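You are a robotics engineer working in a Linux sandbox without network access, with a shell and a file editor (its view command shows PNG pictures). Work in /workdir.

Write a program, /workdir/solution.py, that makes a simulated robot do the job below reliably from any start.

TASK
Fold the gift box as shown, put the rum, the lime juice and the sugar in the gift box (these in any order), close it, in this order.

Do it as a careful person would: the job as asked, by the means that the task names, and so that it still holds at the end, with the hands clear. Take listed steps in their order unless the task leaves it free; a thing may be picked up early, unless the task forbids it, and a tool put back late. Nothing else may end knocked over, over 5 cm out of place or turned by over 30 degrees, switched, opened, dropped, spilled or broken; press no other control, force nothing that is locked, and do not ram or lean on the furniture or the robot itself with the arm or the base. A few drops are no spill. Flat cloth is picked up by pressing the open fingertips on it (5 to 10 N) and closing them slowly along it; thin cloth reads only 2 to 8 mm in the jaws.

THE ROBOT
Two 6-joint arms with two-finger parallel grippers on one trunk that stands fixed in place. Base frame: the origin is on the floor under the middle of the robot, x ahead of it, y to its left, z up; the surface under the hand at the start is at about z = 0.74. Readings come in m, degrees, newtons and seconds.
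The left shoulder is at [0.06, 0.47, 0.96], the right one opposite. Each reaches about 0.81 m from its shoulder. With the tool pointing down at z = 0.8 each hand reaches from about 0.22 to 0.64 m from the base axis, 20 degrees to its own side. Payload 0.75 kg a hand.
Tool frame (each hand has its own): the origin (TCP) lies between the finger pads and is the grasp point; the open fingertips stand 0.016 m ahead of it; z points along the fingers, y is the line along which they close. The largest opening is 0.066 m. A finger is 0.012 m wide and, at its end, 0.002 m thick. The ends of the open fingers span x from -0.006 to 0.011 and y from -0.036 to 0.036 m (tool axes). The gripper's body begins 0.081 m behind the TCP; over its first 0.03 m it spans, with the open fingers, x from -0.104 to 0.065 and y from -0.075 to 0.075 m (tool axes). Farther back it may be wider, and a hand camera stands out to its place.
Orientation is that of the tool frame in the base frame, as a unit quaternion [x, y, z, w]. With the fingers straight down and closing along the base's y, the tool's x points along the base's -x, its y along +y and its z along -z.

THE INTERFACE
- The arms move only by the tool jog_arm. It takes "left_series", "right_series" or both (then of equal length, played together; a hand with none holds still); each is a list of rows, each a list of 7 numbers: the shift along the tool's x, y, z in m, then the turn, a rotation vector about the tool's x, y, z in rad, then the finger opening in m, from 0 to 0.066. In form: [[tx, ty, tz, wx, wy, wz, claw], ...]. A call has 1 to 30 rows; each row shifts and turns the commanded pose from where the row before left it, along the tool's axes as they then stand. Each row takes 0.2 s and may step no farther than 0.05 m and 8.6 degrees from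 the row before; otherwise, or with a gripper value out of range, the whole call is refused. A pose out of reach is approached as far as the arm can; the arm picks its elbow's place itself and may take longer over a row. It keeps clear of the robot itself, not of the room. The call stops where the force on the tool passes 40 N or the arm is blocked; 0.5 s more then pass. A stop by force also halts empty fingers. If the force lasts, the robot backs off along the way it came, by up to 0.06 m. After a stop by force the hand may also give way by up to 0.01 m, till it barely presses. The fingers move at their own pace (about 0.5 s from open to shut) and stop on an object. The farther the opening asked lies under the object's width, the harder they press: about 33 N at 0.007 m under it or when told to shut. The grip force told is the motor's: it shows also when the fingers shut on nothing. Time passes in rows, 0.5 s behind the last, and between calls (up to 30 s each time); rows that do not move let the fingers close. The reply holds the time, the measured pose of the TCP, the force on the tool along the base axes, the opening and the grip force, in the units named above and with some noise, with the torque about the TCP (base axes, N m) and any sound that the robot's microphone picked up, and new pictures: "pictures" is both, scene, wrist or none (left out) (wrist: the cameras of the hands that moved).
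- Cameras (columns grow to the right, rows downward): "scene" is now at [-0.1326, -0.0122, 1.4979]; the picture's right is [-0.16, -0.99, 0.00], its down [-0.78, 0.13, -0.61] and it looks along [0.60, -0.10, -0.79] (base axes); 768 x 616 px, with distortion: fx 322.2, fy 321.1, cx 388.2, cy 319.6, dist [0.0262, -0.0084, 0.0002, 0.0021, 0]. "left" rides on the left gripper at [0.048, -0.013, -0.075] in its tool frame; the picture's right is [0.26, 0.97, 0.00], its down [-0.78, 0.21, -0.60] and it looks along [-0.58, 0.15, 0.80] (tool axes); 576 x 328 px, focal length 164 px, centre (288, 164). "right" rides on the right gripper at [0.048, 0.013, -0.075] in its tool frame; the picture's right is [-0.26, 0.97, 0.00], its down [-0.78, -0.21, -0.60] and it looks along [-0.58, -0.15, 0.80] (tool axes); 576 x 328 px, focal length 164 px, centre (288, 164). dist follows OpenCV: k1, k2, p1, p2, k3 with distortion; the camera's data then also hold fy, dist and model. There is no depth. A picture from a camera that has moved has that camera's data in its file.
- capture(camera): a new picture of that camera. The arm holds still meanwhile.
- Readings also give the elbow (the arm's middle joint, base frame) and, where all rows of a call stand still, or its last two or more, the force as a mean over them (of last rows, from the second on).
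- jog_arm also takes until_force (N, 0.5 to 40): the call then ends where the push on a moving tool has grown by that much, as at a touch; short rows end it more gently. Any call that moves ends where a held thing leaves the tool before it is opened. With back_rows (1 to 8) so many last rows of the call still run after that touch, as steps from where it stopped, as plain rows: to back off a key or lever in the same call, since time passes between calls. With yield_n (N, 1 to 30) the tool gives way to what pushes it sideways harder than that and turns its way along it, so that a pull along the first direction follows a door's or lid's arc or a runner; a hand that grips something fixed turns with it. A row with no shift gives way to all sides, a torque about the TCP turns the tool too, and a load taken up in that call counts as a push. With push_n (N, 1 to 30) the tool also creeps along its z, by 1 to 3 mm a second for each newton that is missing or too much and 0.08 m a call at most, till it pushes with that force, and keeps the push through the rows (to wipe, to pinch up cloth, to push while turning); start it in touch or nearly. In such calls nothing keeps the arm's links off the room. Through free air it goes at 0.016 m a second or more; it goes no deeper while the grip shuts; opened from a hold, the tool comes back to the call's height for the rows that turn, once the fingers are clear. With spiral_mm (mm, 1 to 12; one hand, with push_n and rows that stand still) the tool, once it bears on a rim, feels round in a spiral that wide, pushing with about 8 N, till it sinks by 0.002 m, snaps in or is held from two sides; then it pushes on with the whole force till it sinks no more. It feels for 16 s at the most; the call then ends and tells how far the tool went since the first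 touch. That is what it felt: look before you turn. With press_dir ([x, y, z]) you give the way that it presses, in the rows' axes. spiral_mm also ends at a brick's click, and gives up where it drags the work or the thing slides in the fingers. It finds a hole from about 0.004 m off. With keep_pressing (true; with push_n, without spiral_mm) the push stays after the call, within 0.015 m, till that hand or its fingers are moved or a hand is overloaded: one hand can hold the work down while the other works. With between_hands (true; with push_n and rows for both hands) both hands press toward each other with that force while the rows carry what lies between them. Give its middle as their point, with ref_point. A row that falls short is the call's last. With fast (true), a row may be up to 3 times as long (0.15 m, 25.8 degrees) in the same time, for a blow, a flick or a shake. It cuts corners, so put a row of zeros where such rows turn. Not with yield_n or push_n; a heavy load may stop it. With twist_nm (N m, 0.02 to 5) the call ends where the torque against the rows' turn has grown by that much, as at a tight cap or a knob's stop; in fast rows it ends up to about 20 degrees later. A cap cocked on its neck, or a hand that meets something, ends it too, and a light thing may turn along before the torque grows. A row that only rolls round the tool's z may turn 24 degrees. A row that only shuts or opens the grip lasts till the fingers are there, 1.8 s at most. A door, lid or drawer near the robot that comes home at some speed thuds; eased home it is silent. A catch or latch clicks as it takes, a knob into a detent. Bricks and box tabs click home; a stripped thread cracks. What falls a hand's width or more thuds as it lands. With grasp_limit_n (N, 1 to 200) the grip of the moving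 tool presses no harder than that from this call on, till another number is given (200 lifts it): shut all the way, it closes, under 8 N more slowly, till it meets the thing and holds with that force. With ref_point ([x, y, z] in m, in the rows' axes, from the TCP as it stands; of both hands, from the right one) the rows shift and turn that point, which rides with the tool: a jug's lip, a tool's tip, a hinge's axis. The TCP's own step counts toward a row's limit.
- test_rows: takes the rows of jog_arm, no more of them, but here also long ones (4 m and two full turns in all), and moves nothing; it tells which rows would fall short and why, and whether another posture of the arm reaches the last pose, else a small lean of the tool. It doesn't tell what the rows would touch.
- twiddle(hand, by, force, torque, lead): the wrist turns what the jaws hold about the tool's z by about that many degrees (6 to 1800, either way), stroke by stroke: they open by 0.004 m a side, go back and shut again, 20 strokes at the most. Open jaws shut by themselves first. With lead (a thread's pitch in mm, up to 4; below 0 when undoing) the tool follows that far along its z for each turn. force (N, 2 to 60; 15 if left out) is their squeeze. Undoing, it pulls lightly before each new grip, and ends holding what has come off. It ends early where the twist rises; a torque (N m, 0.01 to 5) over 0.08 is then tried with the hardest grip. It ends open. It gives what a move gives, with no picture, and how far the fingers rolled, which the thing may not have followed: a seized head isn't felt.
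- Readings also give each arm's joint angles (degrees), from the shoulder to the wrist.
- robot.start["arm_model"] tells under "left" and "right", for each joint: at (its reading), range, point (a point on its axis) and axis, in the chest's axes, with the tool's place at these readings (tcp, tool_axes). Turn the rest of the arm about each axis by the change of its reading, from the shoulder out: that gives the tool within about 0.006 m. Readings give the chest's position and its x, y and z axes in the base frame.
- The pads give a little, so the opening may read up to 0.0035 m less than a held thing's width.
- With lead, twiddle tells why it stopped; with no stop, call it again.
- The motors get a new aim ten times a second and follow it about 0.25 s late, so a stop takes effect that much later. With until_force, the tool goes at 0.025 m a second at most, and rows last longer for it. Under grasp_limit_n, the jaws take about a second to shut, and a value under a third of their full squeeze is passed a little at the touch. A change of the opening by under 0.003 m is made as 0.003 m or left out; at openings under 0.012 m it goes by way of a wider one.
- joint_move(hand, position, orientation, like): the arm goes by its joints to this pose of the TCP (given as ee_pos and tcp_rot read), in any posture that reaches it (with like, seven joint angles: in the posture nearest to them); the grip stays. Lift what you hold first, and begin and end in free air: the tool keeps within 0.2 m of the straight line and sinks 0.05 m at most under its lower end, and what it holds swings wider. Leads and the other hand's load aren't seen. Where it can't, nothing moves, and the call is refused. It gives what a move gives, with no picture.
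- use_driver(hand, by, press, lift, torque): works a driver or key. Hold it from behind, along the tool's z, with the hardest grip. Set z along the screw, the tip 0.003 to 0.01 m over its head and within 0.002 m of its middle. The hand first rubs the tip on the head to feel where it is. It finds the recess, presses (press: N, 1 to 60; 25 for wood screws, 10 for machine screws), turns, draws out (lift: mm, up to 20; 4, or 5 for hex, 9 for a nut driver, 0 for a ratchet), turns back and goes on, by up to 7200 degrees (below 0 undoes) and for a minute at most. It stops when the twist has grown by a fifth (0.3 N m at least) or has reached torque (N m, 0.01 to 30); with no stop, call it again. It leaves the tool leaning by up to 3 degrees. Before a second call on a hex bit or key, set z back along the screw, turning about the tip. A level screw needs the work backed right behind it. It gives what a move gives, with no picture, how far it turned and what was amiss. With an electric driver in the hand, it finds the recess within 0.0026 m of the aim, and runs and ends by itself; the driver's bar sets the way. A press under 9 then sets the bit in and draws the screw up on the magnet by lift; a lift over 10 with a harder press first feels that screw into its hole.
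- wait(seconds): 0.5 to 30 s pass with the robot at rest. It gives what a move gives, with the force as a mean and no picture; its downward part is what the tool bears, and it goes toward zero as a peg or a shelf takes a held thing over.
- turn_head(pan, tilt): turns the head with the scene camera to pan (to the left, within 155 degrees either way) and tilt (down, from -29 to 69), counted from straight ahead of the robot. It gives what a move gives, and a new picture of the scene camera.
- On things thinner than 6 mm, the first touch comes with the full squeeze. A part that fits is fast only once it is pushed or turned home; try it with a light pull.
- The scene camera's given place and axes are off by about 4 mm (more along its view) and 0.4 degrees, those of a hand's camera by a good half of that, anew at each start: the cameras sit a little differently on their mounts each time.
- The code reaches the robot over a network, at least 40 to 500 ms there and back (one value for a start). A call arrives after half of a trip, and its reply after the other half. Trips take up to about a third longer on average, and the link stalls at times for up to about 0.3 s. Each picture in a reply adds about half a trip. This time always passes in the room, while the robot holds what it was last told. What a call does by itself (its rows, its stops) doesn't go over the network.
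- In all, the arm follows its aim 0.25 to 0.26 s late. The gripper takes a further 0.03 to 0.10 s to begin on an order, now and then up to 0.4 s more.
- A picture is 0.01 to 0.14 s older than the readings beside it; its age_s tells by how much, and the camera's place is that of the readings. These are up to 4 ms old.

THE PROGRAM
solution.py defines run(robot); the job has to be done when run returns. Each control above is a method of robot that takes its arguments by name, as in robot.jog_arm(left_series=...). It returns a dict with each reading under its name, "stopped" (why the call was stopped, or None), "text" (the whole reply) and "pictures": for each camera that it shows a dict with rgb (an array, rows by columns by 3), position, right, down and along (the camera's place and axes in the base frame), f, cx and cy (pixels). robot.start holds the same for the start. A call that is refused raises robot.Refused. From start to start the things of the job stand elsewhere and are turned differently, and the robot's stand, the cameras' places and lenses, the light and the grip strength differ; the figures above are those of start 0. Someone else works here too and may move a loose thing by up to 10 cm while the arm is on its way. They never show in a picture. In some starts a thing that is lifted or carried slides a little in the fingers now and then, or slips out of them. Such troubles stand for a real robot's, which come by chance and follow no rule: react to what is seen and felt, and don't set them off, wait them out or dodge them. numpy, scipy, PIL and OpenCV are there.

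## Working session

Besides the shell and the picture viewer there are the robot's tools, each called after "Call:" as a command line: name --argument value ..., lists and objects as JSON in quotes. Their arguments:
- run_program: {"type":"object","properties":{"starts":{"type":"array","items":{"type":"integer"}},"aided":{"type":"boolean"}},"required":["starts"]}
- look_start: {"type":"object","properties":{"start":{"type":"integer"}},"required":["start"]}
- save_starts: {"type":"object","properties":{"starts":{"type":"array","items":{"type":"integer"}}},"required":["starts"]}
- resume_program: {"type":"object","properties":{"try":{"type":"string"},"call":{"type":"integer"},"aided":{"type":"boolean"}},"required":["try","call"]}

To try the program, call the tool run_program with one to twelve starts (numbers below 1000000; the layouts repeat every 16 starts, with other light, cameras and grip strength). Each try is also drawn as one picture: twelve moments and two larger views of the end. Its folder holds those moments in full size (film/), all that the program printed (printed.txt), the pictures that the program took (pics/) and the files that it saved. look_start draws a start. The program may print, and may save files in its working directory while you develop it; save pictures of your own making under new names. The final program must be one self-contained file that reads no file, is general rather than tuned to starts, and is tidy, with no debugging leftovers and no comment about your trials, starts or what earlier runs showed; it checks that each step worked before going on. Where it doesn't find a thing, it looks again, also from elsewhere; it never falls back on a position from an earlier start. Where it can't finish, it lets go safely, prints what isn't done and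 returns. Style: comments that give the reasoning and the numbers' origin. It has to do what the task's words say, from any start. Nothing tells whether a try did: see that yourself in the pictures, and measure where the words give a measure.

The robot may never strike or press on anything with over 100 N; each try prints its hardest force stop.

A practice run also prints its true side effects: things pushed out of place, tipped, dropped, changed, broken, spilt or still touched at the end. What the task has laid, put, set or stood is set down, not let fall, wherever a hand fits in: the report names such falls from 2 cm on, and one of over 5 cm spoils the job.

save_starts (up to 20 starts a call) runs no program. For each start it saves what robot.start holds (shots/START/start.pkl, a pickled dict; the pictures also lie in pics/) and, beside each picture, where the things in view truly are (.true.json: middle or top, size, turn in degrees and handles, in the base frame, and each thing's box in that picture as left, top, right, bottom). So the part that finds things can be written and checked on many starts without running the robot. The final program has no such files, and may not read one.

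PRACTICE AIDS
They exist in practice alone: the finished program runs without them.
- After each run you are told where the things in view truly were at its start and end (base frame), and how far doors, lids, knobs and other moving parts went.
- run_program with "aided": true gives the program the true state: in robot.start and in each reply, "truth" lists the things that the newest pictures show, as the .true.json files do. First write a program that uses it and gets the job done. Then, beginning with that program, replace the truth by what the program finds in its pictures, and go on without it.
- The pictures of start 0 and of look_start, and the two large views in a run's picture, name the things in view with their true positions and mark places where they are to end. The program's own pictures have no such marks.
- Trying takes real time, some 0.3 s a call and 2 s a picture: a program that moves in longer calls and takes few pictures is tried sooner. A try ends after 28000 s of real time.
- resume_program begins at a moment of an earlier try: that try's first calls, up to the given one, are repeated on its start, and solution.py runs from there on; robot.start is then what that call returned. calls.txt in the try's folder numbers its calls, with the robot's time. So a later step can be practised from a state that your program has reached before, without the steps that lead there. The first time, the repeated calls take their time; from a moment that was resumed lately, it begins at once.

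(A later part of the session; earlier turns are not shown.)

Call:
run_program --starts '[11,12,13,14,15,0,1,2,5,9]' --aided true

```text
start 11: the program ran to its end; ended at 1302 s after 651 calls; force stops 1, the hardest at 51 N; side effects: none; picture: runs/094_start11/film.png
truly, at the start (base frame, m): gift box middle [0.338, 0.08, 0.741], turned 161.0 degrees; rum middle [0.363, 0.434, 0.751], turned -108.0 degrees; gift box inside top [0.337, 0.078, 0.743], turned 161.0 degrees; lime juice middle [0.547, -0.469, 0.75], turned -152.0 degrees; sugar middle [0.403, -0.423, 0.751], turned -164.0 degrees; gift box left lid wing middle [0.36, -0.187, 0.741], turned to 0.0 degrees (shut 90.0, open 0.0); gift box lid middle [0.259, -0.148, 0.741], turned to 0.0 degrees (shut 90.0, open 0.0); gift box lid flap middle [0.223, -0.255, 0.741], turned to 0.0 degrees (shut 90.0, open 0.0); gift box front wall middle [0.378, 0.197, 0.741], turned to -0.0 degrees (shut 90.0, open 0.0); gift box right side middle [0.226, 0.118, 0.741], turned to 0.0 degrees (shut 90.0, open 0.0); gift box left back ear middle [0.409, -0.074, 0.741], turned to 0.0 degrees (shut 90.0, open 0.0); gift box left side middle [0.449, 0.042, 0.741], turned to 0.0 degrees (shut 90.0, open 0.0); gift box back wall middle [0.298, -0.037, 0.741], turned to -0.0 degrees (shut 90.0, open 0.0); gift box wall top middle [0.387, 0.225, 0.741], turned to -0.0 degrees (shut 90.0, open 0.0); gift box right front ear middle [0.266, 0.234, 0.741], turned to -0.0 degrees (shut 90.0, open 0.0); gift box left front ear middle [0.489, 0.158, 0.741], turned to -0.0 degrees (shut 90.0, open 0.0)
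truly, at the end (base frame, m): gift box middle [0.364, 0.071, 0.741], turned -179.0 degrees; rum middle [0.405, 0.087, 0.754], turned -179.0 degrees; gift box inside top [0.364, 0.069, 0.743], turned -179.0 degrees; lime juice middle [0.317, 0.098, 0.753], turned 169.0 degrees; sugar middle [0.358, 0.014, 0.754], turned 1.0 degrees; gift box wall top middle [0.362, 0.164, 0.795], turned to 82.6 degrees (shut 90.0, open 0.0); gift box front wall middle [0.362, 0.167, 0.768], turned to 89.5 degrees (shut 90.0, open 0.0); gift box inner wall middle [0.362, 0.16, 0.769], turned to 96.6 degrees (shut 90.0, open 0.0); gift box lid middle [0.364, 0.065, 0.791], turned to 93.0 degrees (shut 90.0, open 0.0); gift box right side middle [0.273, 0.069, 0.768], turned to 90.5 degrees (shut 90.0, open 0.0); gift box right lid wing middle [0.278, 0.066, 0.77], turned to 94.3 degrees (shut 90.0, open 0.0); gift box left lid wing middle [0.449, 0.069, 0.77], turned to 94.8 degrees (shut 90.0, open 0.0); gift box left side middle [0.456, 0.072, 0.768], turned to 89.5 degrees (shut 90.0, open 0.0); gift box back wall middle [0.365, -0.026, 0.768], turned to 89.0 degrees (shut 90.0, open 0.0); gift box right back ear middle [0.303, -0.023, 0.768], turned to 90.1 degrees (shut 90.0, open 0.0)
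truly, parts that move: gift box left lid wing turns from 90 (shut) to 0 (open) degrees: 0 at the start, 0 to 164.2 on the way, 94.8 at the end; gift box lid turns from 90 (shut) to 0 (open) degrees: 0 at the start, -1.5 to 113.6 on the way, 93 at the end; gift box lid flap turns from 90 (shut) to 0 (open) degrees: 0 at the start, -13.7 to 144.6 on the way, 122 at the end; gift box front wall turns from 90 (shut) to 0 (open) degrees: -0 at the start, -0.1 to 90.6 on the way, 89.5 at the end; gift box right side turns from 90 (shut) to 0 (open) degrees: 0 at the start, 0 to 161.5 on the way, 90.5 at the end; gift box left back ear turns from 90 (shut) to 0 (open) degrees: 0 at the start, -77.7 to 172 on the way, 89.6 at the end; gift box left side turns from 90 (shut) to 0 (open) degrees: 0 at the start, 0 to 160.9 on the way, 89.5 at the end; gift box back wall turns from 90 (shut) to 0 (open) degrees: -0 at the start, -1.9 to 90.5 on the way, 89 at the end
put in the sugar: the sugar lies where the lid has to go
close the box: stopped in row 5 (left hand): the force on the tool passed its limit at 51 N (the readings are

start 12: the program ran to its end; ended at 1509 s after 715 calls; force stops 1, the hardest at 47 N; side effects: none; picture: runs/094_start12/film.png
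truly, at the start (base frame, m): gift box middle [0.366, 0.044, 0.741], turned 153.0 degrees; rum middle [0.598, 0.412, 0.751], turned -18.0 degrees; gift box inside top [0.365, 0.043, 0.743], turned 153.0 degrees; lime juice middle [0.479, -0.361, 0.75], turned 154.0 degrees; sugar middle [0.292, -0.407, 0.751], turned 14.0 degrees; gift box left lid wing middle [0.352, -0.223, 0.741], turned to 0.0 degrees (shut 90.0, open 0.0); gift box left back ear middle [0.416, -0.118, 0.741], turned to 0.0 degrees (shut 90.0, open 0.0); gift box right side middle [0.261, 0.098, 0.741], turned to 0.0 degrees (shut 90.0, open 0.0); gift box lid middle [0.257, -0.171, 0.741], turned to 0.0 degrees (shut 90.0, open 0.0); gift box right back ear middle [0.205, -0.012, 0.741], turned to 0.0 degrees (shut 90.0, open 0.0); gift box lid flap middle [0.206, -0.272, 0.741], turned to 0.0 degrees (shut 90.0, open 0.0); gift box back wall middle [0.31, -0.066, 0.741], turned to -0.0 degrees (shut 90.0, open 0.0); gift box right front ear middle [0.316, 0.207, 0.741], turned to -0.0 degrees (shut 90.0, open 0.0); gift box front wall middle [0.422, 0.154, 0.741], turned to -0.0 degrees (shut 90.0, open 0.0); gift box wall top middle [0.435, 0.181, 0.741], turned to -0.0 degrees (shut 90.0, open 0.0); gift box left side middle [0.472, -0.009, 0.741], turned to 0.0 degrees (shut 90.0, open 0.0)
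truly, at the end (base frame, m): gift box middle [0.363, 0.067, 0.741], turned -180.0 degrees; rum middle [0.405, 0.083, 0.754], turned 179.0 degrees; gift box inside top [0.363, 0.065, 0.743], turned -180.0 degrees; lime juice middle [0.318, 0.093, 0.753], turned 168.0 degrees; sugar middle [0.357, 0.009, 0.754], turned -178.0 degrees; gift box wall top middle [0.363, 0.16, 0.795], turned to 83.5 degrees (shut 90.0, open 0.0); gift box front wall middle [0.363, 0.164, 0.768], turned to 89.5 degrees (shut 90.0, open 0.0); gift box inner wall middle [0.363, 0.156, 0.769], turned to 95.6 degrees (shut 90.0, open 0.0); gift box lid middle [0.363, 0.06, 0.791], turned to 93.9 degrees (shut 90.0, open 0.0); gift box right side middle [0.272, 0.066, 0.768], turned to 89.9 degrees (shut 90.0, open 0.0); gift box right lid wing middle [0.278, 0.063, 0.77], turned to 95.0 degrees (shut 90.0, open 0.0); gift box left lid wing middle [0.447, 0.063, 0.77], turned to 99.1 degrees (shut 90.0, open 0.0); gift box left side middle [0.455, 0.067, 0.768], turned to 89.6 degrees (shut 90.0, open 0.0); gift box back wall middle [0.364, -0.031, 0.768], turned to 88.1 degrees (shut 90.0, open 0.0); gift box right back ear middle [0.301, -0.025, 0.768], turned to 93.0 degrees (shut 90.0, open 0.0)
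truly, parts that move: gift box left lid wing turns from 90 (shut) to 0 (open) degrees: 0 at the start, 0 to 169.6 on the way, 99.1 at the end; gift box left back ear turns from 90 (shut) to 0 (open) degrees: 0 at the start, -76.3 to 172 on the way, 89.5 at the end; gift box right side turns from 90 (shut) to 0 (open) degrees: 0 at the start, 0 to 161.4 on the way, 89.9 at the end; gift box lid turns from 90 (shut) to 0 (open) degrees: 0 at the start, -1.7 to 113.7 on the way, 93.9 at the end; gift box right back ear turns from 90 (shut) to 0 (open) degrees: 0 at the start, -78.9 to 172 on the way, 93 at the end; gift box lid flap turns from 90 (shut) to 0 (open) degrees: 0 at the start, -13.1 to 149.7 on the way, 121.7 at the end; gift box back wall turns from 90 (shut) to 0 (open) degrees: -0 at the start, -1.6 to 90.7 on the way, 88.1 at the end; gift box right front ear turns from 90 (shut) to 0 (open) degrees: -0 at the start, -78.8 to 140.1 on the way, 89.6 at the end
close the box: stopped in row 5 (left hand): the force on the tool passed its limit at 47 N (the readings are

start 13: the program ran to its end; ended at 884 s after 526 calls; force stops 1, the hardest at 40 N; side effects: none; picture: runs/094_start13/film.png
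truly, at the start (base frame, m): gift box middle [0.405, 0.076, 0.741], turned 163.0 degrees; rum middle [0.378, 0.393, 0.751], turned 42.0 degrees; gift box inside top [0.405, 0.075, 0.743], turned 163.0 degrees; lime juice middle [0.505, -0.307, 0.75], turned 105.0 degrees; sugar middle [0.287, -0.418, 0.751], turned 164.0 degrees; gift box right side middle [0.292, 0.11, 0.741], turned to 0.0 degrees (shut 90.0, open 0.0); gift box lid middle [0.337, -0.155, 0.741], turned to 0.0 degrees (shut 90.0, open 0.0); gift box right back ear middle [0.257, -0.008, 0.741], turned to 0.0 degrees (shut 90.0, open 0.0); gift box lid flap middle [0.304, -0.264, 0.741], turned to 0.0 degrees (shut 90.0, open 0.0); gift box right lid wing middle [0.232, -0.128, 0.741], turned to 0.0 degrees (shut 90.0, open 0.0); gift box left lid wing middle [0.439, -0.189, 0.741], turned to 0.0 degrees (shut 90.0, open 0.0); gift box back wall middle [0.37, -0.042, 0.741], turned to -0.0 degrees (shut 90.0, open 0.0); gift box right front ear middle [0.327, 0.227, 0.741], turned to -0.0 degrees (shut 90.0, open 0.0); gift box left back ear middle [0.484, -0.075, 0.741], turned to 0.0 degrees (shut 90.0, open 0.0); gift box front wall middle [0.44, 0.195, 0.741], turned to -0.0 degrees (shut 90.0, open 0.0); gift box wall top middle [0.449, 0.223, 0.741], turned to -0.0 degrees (shut 90.0, open 0.0)
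truly, at the end (base frame, m): gift box middle [0.362, 0.067, 0.741], turned -179.0 degrees; rum middle [0.375, 0.458, 0.751], turned 40.0 degrees; gift box inside top [0.362, 0.066, 0.743], turned -179.0 degrees; lime juice middle [0.534, -0.435, 0.75], turned 104.0 degrees; sugar middle [0.317, -0.462, 0.751], turned 166.0 degrees; gift box lid flap middle [0.368, -0.287, 0.742], turned to 0.5 degrees (shut 90.0, open 0.0); gift box inner wall middle [0.36, 0.246, 0.764], turned to -1.2 degrees (shut 90.0, open 0.0); gift box wall top middle [0.36, 0.219, 0.753], turned to 12.5 degrees (shut 90.0, open 0.0); gift box right front ear middle [0.297, 0.168, 0.769], turned to 72.8 degrees (shut 90.0, open 0.0); gift box front wall middle [0.36, 0.19, 0.747], turned to 11.1 degrees (shut 90.0, open 0.0); gift box lid middle [0.366, -0.174, 0.742], turned to -0.0 degrees (shut 90.0, open 0.0); gift box left front ear middle [0.427, 0.169, 0.771], turned to 74.6 degrees (shut 90.0, open 0.0); gift box right lid wing middle [0.258, -0.179, 0.742], turned to 0.4 degrees (shut 90.0, open 0.0); gift box left lid wing middle [0.474, -0.176, 0.742], turned to 0.2 degrees (shut 90.0, open 0.0); gift box right side middle [0.27, 0.066, 0.768], turned to 88.9 degrees (shut 90.0, open 0.0); gift box left side middle [0.457, 0.069, 0.768], turned to 83.6 degrees (shut 90.0, open 0.0)
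truly, parts that move: gift box right side turns from 90 (shut) to 0 (open) degrees: 0 at the start, 0 to 161.5 on the way, 88.9 at the end; gift box lid turns from 90 (shut) to 0 (open) degrees: 0 at the start, -0.5 to 0.2 on the way, -0 at the end; gift box right back ear turns from 90 (shut) to 0 (open) degrees: 0 at the start, -78.8 to 141.7 on the way, 73 at the end; gift box lid flap turns from 90 (shut) to 0 (open) degrees: 0 at the start, 0 to 0.6 on the way, 0.5 at the end; gift box right lid wing turns from 90 (shut) to 0 (open) degrees: 0 at the start, 0 to 0.4 on the way, 0.4 at the end; gift box left lid wing turns from 90 (shut) to 0 (open) degrees: 0 at the start, 0 to 0.3 on the way, 0.2 at the end; gift box back wall turns from 90 (shut) to 0 (open) degrees: -0 at the start, -0.7 to 1.4 on the way, 0 at the end; gift box right front ear turns from 90 (shut) to 0 (open) degrees: -0 at the start, -78.9 to 139.4 on the way, 72.8 at the end
fold the front wall: stopped in row 3 (left hand): the force on the tool passed its limit at 40 N (the reading
fold the front wall: the inner wall isn't between the fingers
fold the front wall: the inner wall isn't between the fingers
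GAVE UP 7 fold the front wall

start 14: the program ran to its end; ended at 845 s after 485 calls; force stops 0; side effects: none; picture: runs/094_start14/film.png
truly, at the start (base frame, m): gift box middle [0.34, 0.096, 0.741], turned -155.0 degrees; rum middle [0.304, 0.4, 0.751], turned -36.0 degrees; gift box inside top [0.34, 0.094, 0.743], turned -155.0 degrees; lime juice middle [0.56, -0.338, 0.75], turned 31.0 degrees; sugar middle [0.362, -0.371, 0.751], turned 12.0 degrees; gift box left side middle [0.446, 0.147, 0.741], turned to 0.0 degrees (shut 90.0, open 0.0); gift box left front ear middle [0.393, 0.257, 0.741], turned to -0.0 degrees (shut 90.0, open 0.0); gift box front wall middle [0.287, 0.207, 0.741], turned to -0.0 degrees (shut 90.0, open 0.0); gift box wall top middle [0.274, 0.234, 0.741], turned to -0.0 degrees (shut 90.0, open 0.0); gift box right lid wing middle [0.348, -0.171, 0.741], turned to 0.0 degrees (shut 90.0, open 0.0); gift box inner wall middle [0.261, 0.261, 0.741], turned to 0.0 degrees (shut 90.0, open 0.0); gift box lid middle [0.444, -0.122, 0.741], turned to 0.0 degrees (shut 90.0, open 0.0); gift box lid flap middle [0.492, -0.224, 0.741], turned to 0.0 degrees (shut 90.0, open 0.0); gift box left back ear middle [0.499, 0.036, 0.741], turned to 0.0 degrees (shut 90.0, open 0.0); gift box back wall middle [0.393, -0.015, 0.741], turned to -0.0 degrees (shut 90.0, open 0.0); gift box right side middle [0.233, 0.045, 0.741], turned to 0.0 degrees (shut 90.0, open 0.0)
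truly, at the end (base frame, m): gift box middle [0.362, 0.07, 0.741], turned 179.0 degrees; rum middle [0.321, 0.458, 0.751], turned -36.0 degrees; gift box inside top [0.362, 0.068, 0.743], turned 179.0 degrees; lime juice middle [0.539, -0.462, 0.75], turned 32.0 degrees; sugar middle [0.357, -0.456, 0.751], turned 13.0 degrees; gift box inner wall middle [0.365, 0.252, 0.743], turned to 1.1 degrees (shut 90.0, open 0.0); gift box lid flap middle [0.355, -0.285, 0.742], turned to 0.0 degrees (shut 90.0, open 0.0); gift box wall top middle [0.364, 0.223, 0.742], turned to 1.1 degrees (shut 90.0, open 0.0); gift box right front ear middle [0.3, 0.173, 0.768], turned to 72.6 degrees (shut 90.0, open 0.0); gift box front wall middle [0.364, 0.193, 0.742], turned to 0.3 degrees (shut 90.0, open 0.0); gift box left front ear middle [0.43, 0.17, 0.771], turned to 73.7 degrees (shut 90.0, open 0.0); gift box lid middle [0.357, -0.172, 0.742], turned to -0.0 degrees (shut 90.0, open 0.0); gift box right lid wing middle [0.249, -0.173, 0.742], turned to 0.1 degrees (shut 90.0, open 0.0); gift box left lid wing middle [0.465, -0.177, 0.742], turned to 0.3 degrees (shut 90.0, open 0.0); gift box right side middle [0.27, 0.071, 0.768], turned to 89.8 degrees (shut 90.0, open 0.0); gift box left side middle [0.456, 0.068, 0.768], turned to 82.8 degrees (shut 90.0, open 0.0)
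truly, parts that move: gift box left side turns from 90 (shut) to 0 (open) degrees: 0 at the start, -0.1 to 160.5 on the way, 82.8 at the end; gift box left front ear turns from 90 (shut) to 0 (open) degrees: -0 at the start, -76.2 to 142.5 on the way, 73.7 at the end; gift box front wall turns from 90 (shut) to 0 (open) degrees: -0 at the start, -0.1 to 4.5 on the way, 0.3 at the end; gift box wall top turns from 90 (shut) to 0 (open) degrees: -0 at the start, -0 to 2 on the way, 1.1 at the end; gift box right lid wing turns from 90 (shut) to 0 (open) degrees: 0 at the start, 0 to 0.2 on the way, 0.1 at the end; gift box inner wall turns from 90 (shut) to 0 (open) degrees: 0 at the start, 0 to 1.7 on the way, 1.1 at the end; gift box lid turns from 90 (shut) to 0 (open) degrees: 0 at the start, -0.7 to 0.1 on the way, -0 at the end; gift box lid flap turns from 90 (shut) to 0 (open) degrees: 0 at the start, 0 to 0.1 on the way, 0 at the end
fold the front wall: the inner wall isn't between the fingers
fold the front wall: the inner wall isn't between the fingers
fold the front wall: the inner wall isn't between the fingers
GAVE UP 7 fold the front wall

start 15: the program ran to its end; ended at 1579 s after 676 calls; force stops 0; side effects: none; picture: runs/094_start15/film.png
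truly, at the start (base frame, m): gift box middle [0.399, 0.014, 0.741], turned 157.0 degrees; rum middle [0.544, 0.342, 0.751], turned 46.0 degrees; gift box inside top [0.399, 0.013, 0.743], turned 157.0 degrees; lime juice middle [0.417, -0.416, 0.75], turned 27.0 degrees; sugar middle [0.387, -0.548, 0.751], turned 169.0 degrees; gift box lid middle [0.306, -0.208, 0.741], turned to 0.0 degrees (shut 90.0, open 0.0); gift box left lid wing middle [0.404, -0.253, 0.741], turned to 0.0 degrees (shut 90.0, open 0.0); gift box lid flap middle [0.262, -0.313, 0.741], turned to 0.0 degrees (shut 90.0, open 0.0); gift box right side middle [0.291, 0.06, 0.741], turned to 0.0 degrees (shut 90.0, open 0.0); gift box right back ear middle [0.243, -0.053, 0.741], turned to 0.0 degrees (shut 90.0, open 0.0); gift box right lid wing middle [0.205, -0.169, 0.741], turned to 0.0 degrees (shut 90.0, open 0.0); gift box back wall middle [0.352, -0.099, 0.741], turned to -0.0 degrees (shut 90.0, open 0.0); gift box left back ear middle [0.461, -0.144, 0.741], turned to 0.0 degrees (shut 90.0, open 0.0); gift box right front ear middle [0.338, 0.173, 0.741], turned to -0.0 degrees (shut 90.0, open 0.0); gift box front wall middle [0.447, 0.128, 0.741], turned to -0.0 degrees (shut 90.0, open 0.0); gift box wall top middle [0.459, 0.155, 0.741], turned to -0.0 degrees (shut 90.0, open 0.0)
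truly, at the end (base frame, m): gift box middle [0.361, 0.07, 0.741], turned -179.0 degrees; rum middle [0.401, 0.091, 0.754], turned -179.0 degrees; gift box inside top [0.361, 0.068, 0.743], turned -179.0 degrees; lime juice middle [0.318, 0.093, 0.753], turned 169.0 degrees; sugar middle [0.357, 0.014, 0.754], turned -178.0 degrees; gift box wall top middle [0.36, 0.164, 0.795], turned to 83.3 degrees (shut 90.0, open 0.0); gift box front wall middle [0.36, 0.167, 0.768], turned to 89.5 degrees (shut 90.0, open 0.0); gift box inner wall middle [0.36, 0.16, 0.769], turned to 95.8 degrees (shut 90.0, open 0.0); gift box lid middle [0.361, 0.063, 0.793], turned to 93.4 degrees (shut 90.0, open 0.0); gift box right side middle [0.27, 0.069, 0.768], turned to 90.6 degrees (shut 90.0, open 0.0); gift box right lid wing middle [0.277, 0.065, 0.772], turned to 96.7 degrees (shut 90.0, open 0.0); gift box left lid wing middle [0.445, 0.067, 0.772], turned to 99.6 degrees (shut 90.0, open 0.0); gift box left side middle [0.453, 0.071, 0.768], turned to 89.6 degrees (shut 90.0, open 0.0)
truly, parts that move: gift box lid turns from 90 (shut) to 0 (open) degrees: 0 at the start, -1.5 to 112.7 on the way, 93.4 at the end; gift box left lid wing turns from 90 (shut) to 0 (open) degrees: 0 at the start, -0.2 to 169.5 on the way, 99.6 at the end; gift box lid flap turns from 90 (shut) to 0 (open) degrees: 0 at the start, -12.4 to 152.5 on the way, 117.9 at the end; gift box right side turns from 90 (shut) to 0 (open) degrees: 0 at the start, 0 to 161.6 on the way, 90.6 at the end; gift box right back ear turns from 90 (shut) to 0 (open) degrees: 0 at the start, -78.9 to 172 on the way, 91.3 at the end; gift box right lid wing turns from 90 (shut) to 0 (open) degrees: 0 at the start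, 0 to 163.9 on the way, 96.7 at the end; gift box back wall turns from 90 (shut) to 0 (open) degrees: -0 at the start, -1.6 to 90.8 on the way, 87.8 at the end; gift box left back ear turns from 90 (shut) to 0 (open) degrees: 0 at the start, -75.8 to 172 on the way, 89.5 at the end
tuck the front ears: the fingers missed the ear
put in the lime juice: the lime juice isn't under the hand

start 0: the program ran to its end; ended at 1026 s after 550 calls; force stops 2, the hardest at 40 N; side effects: none; picture: runs/094_start0/film.png
truly, at the start (base frame, m): gift box middle [0.375, -0.069, 0.741], turned -167.0 degrees; rum middle [0.313, 0.324, 0.751], turned 140.0 degrees; gift box inside top [0.375, -0.071, 0.743], turned -167.0 degrees; lime juice middle [0.274, -0.44, 0.75], turned -178.0 degrees; sugar middle [0.512, -0.509, 0.751], turned -35.0 degrees; gift box front wall middle [0.347, 0.051, 0.741], turned to -0.0 degrees (shut 90.0, open 0.0); gift box wall top middle [0.34, 0.08, 0.741], turned to -0.0 degrees (shut 90.0, open 0.0); gift box inner wall middle [0.334, 0.108, 0.741], turned to -0.0 degrees (shut 90.0, open 0.0); gift box left front ear middle [0.462, 0.076, 0.741], turned to -0.0 degrees (shut 90.0, open 0.0); gift box right front ear middle [0.232, 0.023, 0.741], turned to -0.0 degrees (shut 90.0, open 0.0); gift box lid flap middle [0.454, -0.415, 0.741], turned to 0.0 degrees (shut 90.0, open 0.0); gift box left side middle [0.49, -0.043, 0.741], turned to 0.0 degrees (shut 90.0, open 0.0); gift box right side middle [0.259, -0.096, 0.741], turned to 0.0 degrees (shut 90.0, open 0.0); gift box right lid wing middle [0.324, -0.332, 0.741], turned to 0.0 degrees (shut 90.0, open 0.0); gift box lid middle [0.429, -0.305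, 0.741], turned to 0.0 degrees (shut 90.0, open 0.0); gift box back wall middle [0.402, -0.19, 0.741], turned to -0.0 degrees (shut 90.0, open 0.0)
truly, at the end (base frame, m): gift box middle [0.371, 0.115, 0.742], turned -177.0 degrees; rum middle [0.321, 0.439, 0.751], turned 140.0 degrees; gift box inside top [0.371, 0.113, 0.743], turned -177.0 degrees; lime juice middle [0.32, -0.519, 0.75], turned -169.0 degrees; sugar middle [0.512, -0.509, 0.751], turned -35.0 degrees; gift box inner wall middle [0.365, 0.242, 0.776], turned to 34.9 degrees (shut 90.0, open 0.0); gift box wall top middle [0.364, 0.262, 0.756], turned to 93.0 degrees (shut 90.0, open 0.0); gift box right front ear middle [0.302, 0.212, 0.769], turned to 76.4 degrees (shut 90.0, open 0.0); gift box front wall middle [0.365, 0.238, 0.747], turned to 11.7 degrees (shut 90.0, open 0.0); gift box lid flap middle [0.387, -0.239, 0.742], turned to 0.6 degrees (shut 90.0, open 0.0); gift box left front ear middle [0.435, 0.216, 0.773], turned to 80.3 degrees (shut 90.0, open 0.0); gift box right lid wing middle [0.274, -0.134, 0.742], turned to 0.4 degrees (shut 90.0, open 0.0); gift box lid middle [0.382, -0.126, 0.741], turned to 0.0 degrees (shut 90.0, open 0.0); gift box right side middle [0.278, 0.111, 0.768], turned to 87.6 degrees (shut 90.0, open 0.0); gift box left side middle [0.468, 0.119, 0.768], turned to 78.3 degrees (shut 90.0, open 0.0); gift box left lid wing middle [0.49, -0.125, 0.742], turned to 0.4 degrees (shut 90.0, open 0.0)
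truly, parts that move: gift box front wall turns from 90 (shut) to 0 (open) degrees: -0 at the start, -0.1 to 90.5 on the way, 11.7 at the end; gift box wall top turns from 90 (shut) to 0 (open) degrees: -0 at the start, -0 to 157.6 on the way, 93 at the end; gift box inner wall turns from 90 (shut) to 0 (open) degrees: -0 at the start, -0.1 to 58.2 on the way, 34.9 at the end; gift box left front ear turns from 90 (shut) to 0 (open) degrees: -0 at the start, -76.6 to 141.3 on the way, 80.3 at the end; gift box right front ear turns from 90 (shut) to 0 (open) degrees: -0 at the start, -78.9 to 139.9 on the way, 76.4 at the end; gift box lid flap turns from 90 (shut) to 0 (open) degrees: 0 at the start, 0 to 0.6 on the way, 0.6 at the end; gift box left side turns from 90 (shut) to 0 (open) degrees: 0 at the start, 0 to 160.6 on the way, 78.3 at the end; gift box right side turns from 90 (shut) to 0 (open) degrees: 0 at the start, 0 to 161.5 on the way, 87.6 at the end
clear the table: stopped in row 2 (right hand): the held thing left the tool; the commanded pose is now the me
fold the front wall: stopped in row 3 (left hand): the force on the tool passed its limit at 40 N (the reading
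fold the front wall: stopped in row 4 (left hand): the force on the tool passed its limit at 40 N (the reading
fold the front wall: the inner wall isn't between the fingers
GAVE UP 7 fold the front wall

start 1: the program ran to its end; ended at 910 s after 529 calls; force stops 1, the hardest at 40 N; side effects: none; picture: runs/094_start1/film.png
truly, at the start (base frame, m): gift box middle [0.311, 0.087, 0.741], turned -170.0 degrees; rum middle [0.401, 0.343, 0.751], turned 69.0 degrees; gift box inside top [0.311, 0.086, 0.743], turned -170.0 degrees; lime juice middle [0.532, -0.341, 0.75], turned 23.0 degrees; sugar middle [0.294, -0.395, 0.751], turned 91.0 degrees; gift box lid flap middle [0.376, -0.262, 0.741], turned to 0.0 degrees (shut 90.0, open 0.0); gift box lid middle [0.355, -0.15, 0.741], turned to 0.0 degrees (shut 90.0, open 0.0); gift box right lid wing middle [0.249, -0.173, 0.741], turned to 0.0 degrees (shut 90.0, open 0.0); gift box right side middle [0.195, 0.066, 0.741], turned to 0.0 degrees (shut 90.0, open 0.0); gift box left lid wing middle [0.462, -0.134, 0.741], turned to 0.0 degrees (shut 90.0, open 0.0); gift box front wall middle [0.288, 0.208, 0.741], turned to -0.0 degrees (shut 90.0, open 0.0); gift box back wall middle [0.333, -0.034, 0.741], turned to -0.0 degrees (shut 90.0, open 0.0); gift box right front ear middle [0.173, 0.186, 0.741], turned to -0.0 degrees (shut 90.0, open 0.0); gift box wall top middle [0.283, 0.238, 0.741], turned to -0.0 degrees (shut 90.0, open 0.0); gift box left side middle [0.427, 0.109, 0.741], turned to 0.0 degrees (shut 90.0, open 0.0); gift box right back ear middle [0.217, -0.055, 0.741], turned to 0.0 degrees (shut 90.0, open 0.0)
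truly, at the end (base frame, m): gift box middle [0.365, 0.066, 0.742], turned -180.0 degrees; rum middle [0.411, 0.438, 0.751], turned 67.0 degrees; gift box inside top [0.365, 0.065, 0.743], turned -180.0 degrees; lime juice middle [0.529, -0.485, 0.75], turned 23.0 degrees; sugar middle [0.312, -0.442, 0.751], turned 92.0 degrees; gift box lid flap middle [0.366, -0.288, 0.742], turned to 0.5 degrees (shut 90.0, open 0.0); gift box inner wall middle [0.364, 0.245, 0.766], turned to 6.0 degrees (shut 90.0, open 0.0); gift box wall top middle [0.364, 0.218, 0.753], turned to 8.9 degrees (shut 90.0, open 0.0); gift box right front ear middle [0.3, 0.168, 0.769], turned to 72.1 degrees (shut 90.0, open 0.0); gift box front wall middle [0.364, 0.189, 0.747], turned to 11.6 degrees (shut 90.0, open 0.0); gift box left front ear middle [0.431, 0.169, 0.772], turned to 72.8 degrees (shut 90.0, open 0.0); gift box lid middle [0.366, -0.175, 0.741], turned to 0.0 degrees (shut 90.0, open 0.0); gift box right lid wing middle [0.258, -0.179, 0.742], turned to 0.5 degrees (shut 90.0, open 0.0); gift box left lid wing middle [0.474, -0.178, 0.742], turned to 0.3 degrees (shut 90.0, open 0.0); gift box right side middle [0.272, 0.066, 0.768], turned to 88.2 degrees (shut 90.0, open 0.0); gift box left side middle [0.46, 0.067, 0.768], turned to 82.2 degrees (shut 90.0, open 0.0)
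truly, parts that move: gift box lid flap turns from 90 (shut) to 0 (open) degrees: 0 at the start, 0 to 0.5 on the way, 0.5 at the end; gift box lid turns from 90 (shut) to 0 (open) degrees: 0 at the start, -0.5 to 0.1 on the way, 0 at the end; gift box right lid wing turns from 90 (shut) to 0 (open) degrees: 0 at the start, 0 to 0.5 on the way, 0.5 at the end; gift box right side turns from 90 (shut) to 0 (open) degrees: 0 at the start, 0 to 161.4 on the way, 88.2 at the end; gift box left lid wing turns from 90 (shut) to 0 (open) degrees: 0 at the start, 0 to 0.3 on the way, 0.3 at the end; gift box front wall turns from 90 (shut) to 0 (open) degrees: -0 at the start, -0.1 to 90.6 on the way, 11.6 at the end; gift box back wall turns from 90 (shut) to 0 (open) degrees: -0 at the start, -0.4 to 0.9 on the way, -0 at the end; gift box right front ear turns from 90 (shut) to 0 (open) degrees: -0 at the start, -78.9 to 140.1 on the way, 72.1 at the end
fold the front wall: stopped in row 3 (left hand): the force on the tool passed its limit at 40 N (the reading
fold the front wall: the inner wall isn't between the fingers
fold the front wall: the inner wall isn't between the fingers
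GAVE UP 7 fold the front wall

start 2: the program ran to its end; ended at 653 s after 339 calls; force stops 0; side effects: none; picture: runs/094_start2/film.png
truly, at the start (base frame, m): gift box middle [0.467, 0.046, 0.741], turned -170.0 degrees; rum middle [0.461, 0.421, 0.751], turned 130.0 degrees; gift box inside top [0.467, 0.044, 0.743], turned -170.0 degrees; lime juice middle [0.501, -0.428, 0.75], turned -160.0 degrees; sugar middle [0.352, -0.358, 0.751], turned 93.0 degrees; gift box right front ear middle [0.329, 0.146, 0.741], turned to -0.0 degrees (shut 90.0, open 0.0); gift box right lid wing middle [0.403, -0.214, 0.741], turned to 0.0 degrees (shut 90.0, open 0.0); gift box right side middle [0.351, 0.025, 0.741], turned to 0.0 degrees (shut 90.0, open 0.0); gift box right back ear middle [0.372, -0.096, 0.741], turned to 0.0 degrees (shut 90.0, open 0.0); gift box lid middle [0.509, -0.192, 0.741], turned to 0.0 degrees (shut 90.0, open 0.0); gift box front wall middle [0.446, 0.167, 0.741], turned to -0.0 degrees (shut 90.0, open 0.0); gift box wall top middle [0.44, 0.196, 0.741], turned to -0.0 degrees (shut 90.0, open 0.0); gift box inner wall middle [0.435, 0.225, 0.741], turned to -0.0 degrees (shut 90.0, open 0.0); gift box lid flap middle [0.528, -0.304, 0.741], turned to 0.0 degrees (shut 90.0, open 0.0); gift box back wall middle [0.488, -0.076, 0.741], turned to -0.0 degrees (shut 90.0, open 0.0); gift box left lid wing middle [0.616, -0.177, 0.741], turned to 0.0 degrees (shut 90.0, open 0.0)
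truly, at the end (base frame, m): gift box middle [0.354, 0.07, 0.742], turned -180.0 degrees; rum middle [0.449, 0.436, 0.751], turned 130.0 degrees; gift box inside top [0.354, 0.068, 0.743], turned -180.0 degrees; lime juice middle [0.493, -0.482, 0.75], turned -160.0 degrees; sugar middle [0.341, -0.445, 0.751], turned 91.0 degrees; gift box lid flap middle [0.356, -0.285, 0.742], turned to 0.2 degrees (shut 90.0, open 0.0); gift box inner wall middle [0.353, 0.253, 0.742], turned to -0.0 degrees (shut 90.0, open 0.0); gift box wall top middle [0.353, 0.223, 0.742], turned to 0.5 degrees (shut 90.0, open 0.0); gift box front wall middle [0.354, 0.193, 0.741], turned to -0.0 degrees (shut 90.0, open 0.0); gift box right front ear middle [0.241, 0.184, 0.767], turned to -42.7 degrees (shut 90.0, open 0.0); gift box left front ear middle [0.417, 0.171, 0.768], turned to 75.0 degrees (shut 90.0, open 0.0); gift box lid middle [0.356, -0.171, 0.741], turned to 0.0 degrees (shut 90.0, open 0.0); gift box right lid wing middle [0.248, -0.175, 0.742], turned to 0.1 degrees (shut 90.0, open 0.0); gift box left lid wing middle [0.464, -0.174, 0.742], turned to 0.2 degrees (shut 90.0, open 0.0); gift box right side middle [0.262, 0.07, 0.768], turned to 88.0 degrees (shut 90.0, open 0.0); gift box left side middle [0.446, 0.071, 0.768], turned to 90.0 degrees (shut 90.0, open 0.0)
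truly, parts that move: gift box right front ear turns from 90 (shut) to 0 (open) degrees: -0 at the start, -78.8 to 0.1 on the way, -42.7 at the end; gift box right lid wing turns from 90 (shut) to 0 (open) degrees: 0 at the start, 0 to 0.2 on the way, 0.1 at the end; gift box right side turns from 90 (shut) to 0 (open) degrees: 0 at the start, 0 to 161.4 on the way, 88 at the end; gift box right back ear turns from 90 (shut) to 0 (open) degrees: 0 at the start, -78.9 to 0.3 on the way, -42.2 at the end; gift box lid turns from 90 (shut) to 0 (open) degrees: 0 at the start, -0.5 to 0.1 on the way, 0 at the end; gift box front wall turns from 90 (shut) to 0 (open) degrees: -0 at the start, -0.1 to 0.3 on the way, -0 at the end; gift box wall top turns from 90 (shut) to 0 (open) degrees: -0 at the start, -0 to 0.6 on the way, 0.5 at the end; gift box inner wall turns from 90 (shut) to 0 (open) degrees: -0 at the start, -0 to -0 on the way, -0 at the end
tuck the front ears: the fingers missed the ear
tuck the front ears: the fingers missed the ear
tuck the front ears: the fingers missed the ear
GAVE UP 5 tuck the front ears

start 5: the program ran to its end; ended at 199 s after 107 calls; force stops 0; side effects: none; picture: runs/094_start5/film.png
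truly, at the start (base frame, m): gift box middle [0.308, 0.027, 0.741], turned 162.0 degrees; rum middle [0.582, 0.317, 0.751], turned -109.0 degrees; gift box inside top [0.308, 0.026, 0.743], turned 162.0 degrees; lime juice middle [0.564, -0.332, 0.75], turned -9.0 degrees; sugar middle [0.34, -0.358, 0.751], turned -97.0 degrees; gift box front wall middle [0.347, 0.144, 0.741], turned to -0.0 degrees (shut 90.0, open 0.0); gift box left lid wing middle [0.333, -0.239, 0.741], turned to 0.0 degrees (shut 90.0, open 0.0); gift box wall top middle [0.357, 0.172, 0.741], turned to -0.0 degrees (shut 90.0, open 0.0); gift box inner wall middle [0.366, 0.2, 0.741], turned to -0.0 degrees (shut 90.0, open 0.0); gift box right front ear middle [0.235, 0.181, 0.741], turned to -0.0 degrees (shut 90.0, open 0.0); gift box left front ear middle [0.459, 0.106, 0.741], turned to -0.0 degrees (shut 90.0, open 0.0); gift box left back ear middle [0.382, -0.126, 0.741], turned to 0.0 degrees (shut 90.0, open 0.0); gift box lid middle [0.232, -0.202, 0.741], turned to 0.0 degrees (shut 90.0, open 0.0); gift box right side middle [0.196, 0.064, 0.741], turned to 0.0 degrees (shut 90.0, open 0.0); gift box left side middle [0.42, -0.01, 0.741], turned to 0.0 degrees (shut 90.0, open 0.0); gift box lid flap middle [0.196, -0.309, 0.741], turned to 0.0 degrees (shut 90.0, open 0.0)
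truly, at the end (base frame, m): gift box middle [0.308, 0.027, 0.741], turned 162.0 degrees; rum middle [0.582, 0.317, 0.751], turned -109.0 degrees; gift box inside top [0.308, 0.026, 0.743], turned 162.0 degrees; lime juice middle [0.564, -0.332, 0.75], turned -9.0 degrees; sugar middle [0.34, -0.358, 0.751], turned -97.0 degrees; gift box lid flap middle [0.196, -0.309, 0.741], turned to 0.0 degrees (shut 90.0, open 0.0); gift box left lid wing middle [0.333, -0.239, 0.741], turned to 0.0 degrees (shut 90.0, open 0.0); gift box inner wall middle [0.366, 0.2, 0.741], turned to -0.0 degrees (shut 90.0, open 0.0); gift box wall top middle [0.357, 0.172, 0.741], turned to -0.0 degrees (shut 90.0, open 0.0); gift box lid middle [0.232, -0.202, 0.741], turned to 0.0 degrees (shut 90.0, open 0.0); gift box right front ear middle [0.235, 0.181, 0.741], turned to -0.0 degrees (shut 90.0, open 0.0); gift box front wall middle [0.347, 0.144, 0.741], turned to -0.0 degrees (shut 90.0, open 0.0); gift box left back ear middle [0.382, -0.126, 0.741], turned to 0.0 degrees (shut 90.0, open 0.0); gift box left front ear middle [0.459, 0.106, 0.741], turned to -0.0 degrees (shut 90.0, open 0.0); gift box back wall middle [0.269, -0.09, 0.741], turned to -0.0 degrees (shut 90.0, open 0.0); gift box right side middle [0.196, 0.064, 0.741], turned to 0.0 degrees (shut 90.0, open 0.0)
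truly, parts that move: gift box front wall turns from 90 (shut) to 0 (open) degrees: -0 at the start, -0 to -0 on the way, -0 at the end; gift box left lid wing turns from 90 (shut) to 0 (open) degrees: 0 at the start, 0 to 0 on the way, 0 at the end; gift box wall top turns from 90 (shut) to 0 (open) degrees: -0 at the start, -0 to -0 on the way, -0 at the end; gift box inner wall turns from 90 (shut) to 0 (open) degrees: -0 at the start, -0 to -0 on the way, -0 at the end; gift box right front ear turns from 90 (shut) to 0 (open) degrees: -0 at the start, -0 to -0 on the way, -0 at the end; gift box left front ear turns from 90 (shut) to 0 (open) degrees: -0 at the start, -0 to -0 on the way, -0 at the end; gift box left back ear turns from 90 (shut) to 0 (open) degrees: 0 at the start, 0 to 0 on the way, 0 at the end; gift box lid turns from 90 (shut) to 0 (open) degrees: 0 at the start, 0 to 0 on the way, 0 at the end
clear the table: the sugar isn't under the hand
clear the table: the sugar isn't under the hand
clear the table: the sugar isn't under the hand
GAVE UP 2 clear the table

start 9: the program ran to its end; ended at 1281 s after 645 calls; force stops 1, the hardest at 50 N; side effects: none; picture: runs/094_start9/film.png
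truly, at the start (base frame, m): gift box middle [0.406, 0.096, 0.741], turned 180.0 degrees; rum middle [0.667, 0.404, 0.751], turned 123.0 degrees; gift box inside top [0.405, 0.094, 0.743], turned 180.0 degrees; lime juice middle [0.609, -0.444, 0.75], turned 69.0 degrees; sugar middle [0.325, -0.393, 0.751], turned -136.0 degrees; gift box front wall middle [0.406, 0.219, 0.741], turned to -0.0 degrees (shut 90.0, open 0.0); gift box wall top middle [0.407, 0.249, 0.741], turned to -0.0 degrees (shut 90.0, open 0.0); gift box right front ear middle [0.288, 0.219, 0.741], turned to -0.0 degrees (shut 90.0, open 0.0); gift box inner wall middle [0.407, 0.278, 0.741], turned to -0.0 degrees (shut 90.0, open 0.0); gift box right side middle [0.287, 0.097, 0.741], turned to 0.0 degrees (shut 90.0, open 0.0); gift box left front ear middle [0.524, 0.217, 0.741], turned to -0.0 degrees (shut 90.0, open 0.0); gift box right lid wing middle [0.296, -0.148, 0.741], turned to 0.0 degrees (shut 90.0, open 0.0); gift box left side middle [0.524, 0.095, 0.741], turned to 0.0 degrees (shut 90.0, open 0.0); gift box lid middle [0.404, -0.145, 0.741], turned to 0.0 degrees (shut 90.0, open 0.0); gift box right back ear middle [0.287, -0.026, 0.741], turned to 0.0 degrees (shut 90.0, open 0.0); gift box back wall middle [0.405, -0.027, 0.741], turned to -0.0 degrees (shut 90.0, open 0.0)
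truly, at the end (base frame, m): gift box middle [0.369, 0.072, 0.741], turned 180.0 degrees; rum middle [0.408, 0.076, 0.754], turned -174.0 degrees; gift box inside top [0.369, 0.07, 0.743], turned 180.0 degrees; lime juice middle [0.334, 0.089, 0.765], turned -176.0 degrees; sugar middle [0.361, 0.013, 0.754], turned 3.0 degrees; gift box wall top middle [0.369, 0.165, 0.795], turned to 83.4 degrees (shut 90.0, open 0.0); gift box front wall middle [0.369, 0.169, 0.768], turned to 89.5 degrees (shut 90.0, open 0.0); gift box inner wall middle [0.369, 0.161, 0.769], turned to 95.8 degrees (shut 90.0, open 0.0); gift box lid middle [0.369, 0.065, 0.792], turned to 93.1 degrees (shut 90.0, open 0.0); gift box right side middle [0.278, 0.072, 0.768], turned to 90.6 degrees (shut 90.0, open 0.0); gift box right lid wing middle [0.283, 0.069, 0.771], turned to 92.7 degrees (shut 90.0, open 0.0); gift box left lid wing middle [0.454, 0.068, 0.771], turned to 95.6 degrees (shut 90.0, open 0.0); gift box left side middle [0.46, 0.071, 0.768], turned to 89.8 degrees (shut 90.0, open 0.0); gift box back wall middle [0.369, -0.026, 0.768], turned to 88.6 degrees (shut 90.0, open 0.0)
truly, parts that move: gift box front wall turns from 90 (shut) to 0 (open) degrees: -0 at the start, -0.1 to 90.4 on the way, 89.5 at the end; gift box wall top turns from 90 (shut) to 0 (open) degrees: -0 at the start, -0 to 97.4 on the way, 83.4 at the end; gift box right front ear turns from 90 (shut) to 0 (open) degrees: -0 at the start, -78.6 to 141 on the way, 89.6 at the end; gift box inner wall turns from 90 (shut) to 0 (open) degrees: -0 at the start, -0 to 109.8 on the way, 95.8 at the end; gift box right side turns from 90 (shut) to 0 (open) degrees: 0 at the start, 0 to 161.1 on the way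, 90.6 at the end; gift box left front ear turns from 90 (shut) to 0 (open) degrees: -0 at the start, -77.3 to 141.5 on the way, 89.6 at the end; gift box right lid wing turns from 90 (shut) to 0 (open) degrees: 0 at the start, 0 to 159.3 on the way, 92.7 at the end; gift box left side turns from 90 (shut) to 0 (open) degrees: 0 at the start, 0 to 160.8 on the way, 89.8 at the end
close the box: stopped in row 4 (left hand): the force on the tool passed its limit at 50 N (the readings are
```

```bash
cd /workdir; for s in 13 14 0; do echo "#### $s"; awk '/== 7/,/== 8/' runs/094_start$s/log.txt | grep -v "^         \[" | cut -c1-170 | head -24; done; echo; awk '/== 7/,/== 8/' runs/094_start12/log.txt | cut -c1-170
```

```text
#### 13
== 7 fold the front wall
      look #322 scene 371 372 0.5 True err [ 1.8 -0.6] -0.6 | box(359 68 742 y1 t0) | est/true 
   after slide  #323 t572 
      look #326 left 105 107 1.0 True err [ 2.4 -2.6] -0.7 |  | est/true 
      look #328 right 63 72 0.8 True err [-0.4 -1.6] -0.9 |  | est/true 
      width right 1.8
      STOP 343 stopped in row 3 (left hand): the force on the tool passed its limit at 40 N (the readings
!! fold the front wall: stopped in row 3 (left hand): the force on the tool passed its limit at 40 N (the readings are from after the stop); the commanded pose is now the
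   FAILED #344 t611 FW91 WT61 IW10 fFE98 nFE94 fS83 box(358 64 741 y0 t0)
   FAILED left #345 t611 
   FAILED right #346 t611 
      look #358 scene 316 401 4.3 True err [1.1 1.3] -0.9 | FW51 WT33 IW2 nFE87 box(357 1 742 y0 t0) | est/true FW 31/51 WT 28/33 IW 70/2 nFE 75/87
      look #374 scene 337 403 3.6 True err [ 1.2 -2.8] -0.6 | FW42 fFE78 nFE85 box(363 40 741 y1 t0) | est/true FW 33/42 IW 69/1 nFE 75/85
      look #390 scene 222 404 3.0 True err [ 1.4 50.7] -0.8 | FW16 WT25 IW-1 nFE73 box(360 -12 742 y1 t0) | est/true FW 33/16 IW 68/-1
      look #406 scene 214 405 0.4 True err [ 1.7 55.7] -0.5 | FW12 WT12 fFE74 box(360 16 742 y1 t0) | est/true FW 33/12 WT 27/12 IW 68/-2
   after slide  #407 t723 
      look #409 right 42 77 1.2 True err [-2.2 55.1] -0.3 | nS87 | est/true FW 33/12 WT 27/12 IW 68/-2
      width right 2.0
      look #415 left 50 148 0.8 False err [-0.3 54.1] -0.3 | FW9 nS90 box(358 17 741 y1 t0) | est/true FW 33/9 WT 27/12 IW 68/-2
      look #416 scene 185 395 0.5 True err [ 0.7 55.2] -0.1 |  | est/true FW 33/9 WT 27/12 IW 68/-2
      way (62, 35, 10, 38, 7) #422 t749 box(357 17 741 y1 t0)
      way (68, 24, 4, 32, 14) #424 t750 
      way (74, 18, 0, 28, 20) #426 t751 
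      shut #428 t753 
#### 14
== 7 fold the front wall
   after slide  #318 t605 
      look #326 left 92 94 1.3 True err [-3.1 -4.2] -0.5 | box(361 79 742 y2 t0) | est/true 
      look #328 right 65 82 1.7 True err [-6.5 -0.4] -1.4 |  | est/true 
      width right 2.0
      way (62, 35, 10, 38, 7) #345 t659 box(360 76 741 y1 t0)
      way (68, 24, 4, 32, 14) #347 t660 
      way (74, 18, 0, 28, 20) #349 t662 
      shut #351 t664 fFE88 fS90 box(361 75 741 y0 t0)
      lifted #353 t666 fFE74
      width left 0.0
      shut #357 t670 fFE86
      lifted #359 t672 fFE83 box(361 75 744 y0 t1)
      width left 0.0
      shut #363 t677 fFE86 fS88 box(361 75 741 y0 t0)
      lifted #365 t679 fFE80
      width left 0.0
      width left 27.0
!! fold the front wall: the inner wall isn't between the fingers
   FAILED #368 t682 fFE74 box(360 75 741 y1 t0)
   FAILED left #369 t682 
   FAILED right #370 t682 
      REACH 371 right hand out of reach, approached as far as the arm can row 1 (row 1: the arm can't take that pose from this posture; short by 0.0 m and 4.0 degrees)
      look #382 scene 336 381 1.1 True err [-6.2 -0.5] -0.9 | box(360 76 741 y1 t0) | est/true FW 49/0 WT 34/1 IW 73/1
#### 0
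== 7 fold the front wall
      look #325 scene 373 375 1.0 True err [3.1 0.5] -0.5 | box(355 73 742 y1 t0) | est/true 
   after slide  #326 t627 
      look #329 left 91 93 1.4 True err [ 3.2 -2.8] -0.2 |  | est/true 
      look #331 right 70 79 0.8 True err [ 4.  -2.8] -0.7 |  | est/true 
      width right 1.8
      STOP 346 stopped in row 3 (left hand): the force on the tool passed its limit at 40 N (the readings
!! fold the front wall: stopped in row 3 (left hand): the force on the tool passed its limit at 40 N (the readings are from after the stop); the commanded pose is now the
   FAILED #347 t668 FW90 WT63 IW4 fFE96 nFE90 fS85 nS89 box(354 66 741 y0 t0)
   FAILED left #348 t668 
   FAILED right #349 t668 
      look #361 scene 318 401 3.6 True err [3.4 2. ] -0.8 | FW51 WT36 fFE84 nFE87 box(354 42 741 y0 t0) | est/true FW 34/51 WT 28/36 IW 70/4 fFE 77/84 nFE 76/87
      look #377 scene 308 410 3.5 True err [2.8 1.6] -0.1 | FW43 fFE80 nFE85 box(360 50 742 y1 t0) | est/true FW 29/43 WT 19/36 IW 62/4 nFE 76/85
      look #393 scene 320 426 2.3 True err [3.4 0.9] -0.9 | fFE77 nFE83 box(358 50 742 y2 t0) | est/true FW 29/44 WT 17/36 IW 61/5 nFE 76/83
      look #409 scene 352 387 3.1 True err [3.2 0.9] -0.8 | nFE80 box(358 49 742 y2 t0) | est/true FW 26/43 WT 13/36 IW 56/5
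      look #425 scene 351 387 1.9 True err [3.3 0.7] -0.8 | fFE75 nFE77 box(358 50 741 y2 t0) | est/true FW 26/43 WT 12/36 IW 55/5
   after slide  #426 t816 
      look #428 right 57 79 1.9 True err [-1.1 -1. ] 0.4 | fS79 nS81 | est/true FW 26/43 WT 12/36 IW 55/5 fS 82/79 nS 89/81
      width right 1.8
      look #434 left 142 178 3.8 True err [  5.2 -17. ] -0.5 | nFE86 nS90 box(353 53 741 y3 t0) | est/true FW 26/44 WT 9/36 IW 51/5 nFE 76/86 fS 81/79
      STOP 436 stopped in row 4 (left hand): the force on the tool passed its limit at 40 N (the readings
!! fold the front wall: stopped in row 4 (left hand): the force on the tool passed its limit at 40 N (the readings are from after the stop); the commanded pose is now the
   FAILED #437 t838 FW50 WT98 IW2 fFE85 nFE88 fS87 box(354 47 741 y0 t0)
   FAILED left #438 t838 

== 7 fold the front wall
      look #346 scene 373 375 0.4 True err [ 3.2 -0.8] -0.2 | box(358 72 742 y1 t0) | est/true 
   after slide  #347 t709 
      look #350 left 101 104 1.4 True err [ 5.  -2.2] 0.0 |  | est/true 
      look #352 right 66 74 0.6 True err [ 3.2 -2.4] -0.4 |  | est/true 
      width right 1.8
         [ 7.2 85.8 88.9] [-8.8  9.7  2. ]
         [ 9.3 77.7 82.2] [-9.6  8.5  6.2]
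         [13.6 78.8 68.9] [ 0.7 -2.8  8.3]
         [13.5 76.  54.7] [-4.8  3.4  6.7]
         [13.3 77.6 39.9] [-5.7  5.6  6. ]
      way (62, 35, 10, 38, 7) #369 t755 FW88 WT97 IW29 fFE90 nFE90 box(356 67 741 y0 t0)
         [13.  79.3 32.9] [-6.   6.6  7.1]
      STOP 370 stopped in row 3 (left hand): the held thing left the tool; the commanded pose is now the 
      way (68, 24, 4, 32, 14) #373 t759 IW46 box(356 68 741 y0 t0)
         [12.1 81.7 26.7] [-8.7  4.4  1.4]
      STOP 374 stopped in row 2 (left hand): the held thing left the tool; the commanded pose is now the 
      way (74, 18, 0, 28, 20) #377 t764 IW52 box(356 67 741 y0 t0)
         [12.9 83.7 26.6] [-9.   4.4  6.4]
      shut #379 t766 WT95 IW66 box(356 66 741 y0 t0)
      lifted #381 t768 WT75 IW95 box(355 68 743 y1 t1)
      width left 12.7
      shut #385 t774 FW90 WT71 IW109 nS89 box(355 67 741 y1 t0)
      lifted #387 t776 box(355 69 742 y2 t0)
      width left 9.4
      width left 9.4
      low #389 t778 WT78 IW102 box(355 68 742 y2 t0)
      look #393 right 43 56 0.6 True err [ 4.9 -2.3] 0.2 | box(355 68 742 y1 t0) | est/true 
      SOUND 399 click, click
      press 9 #400 t794 WT83 IW98 box(355 70 741 y1 t0)
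         [-66.7  89.1  57.3] [ 2.8  8.7 19.8] 8.8
   end #407 t810 IW96
== 8 crease the far back ear
```

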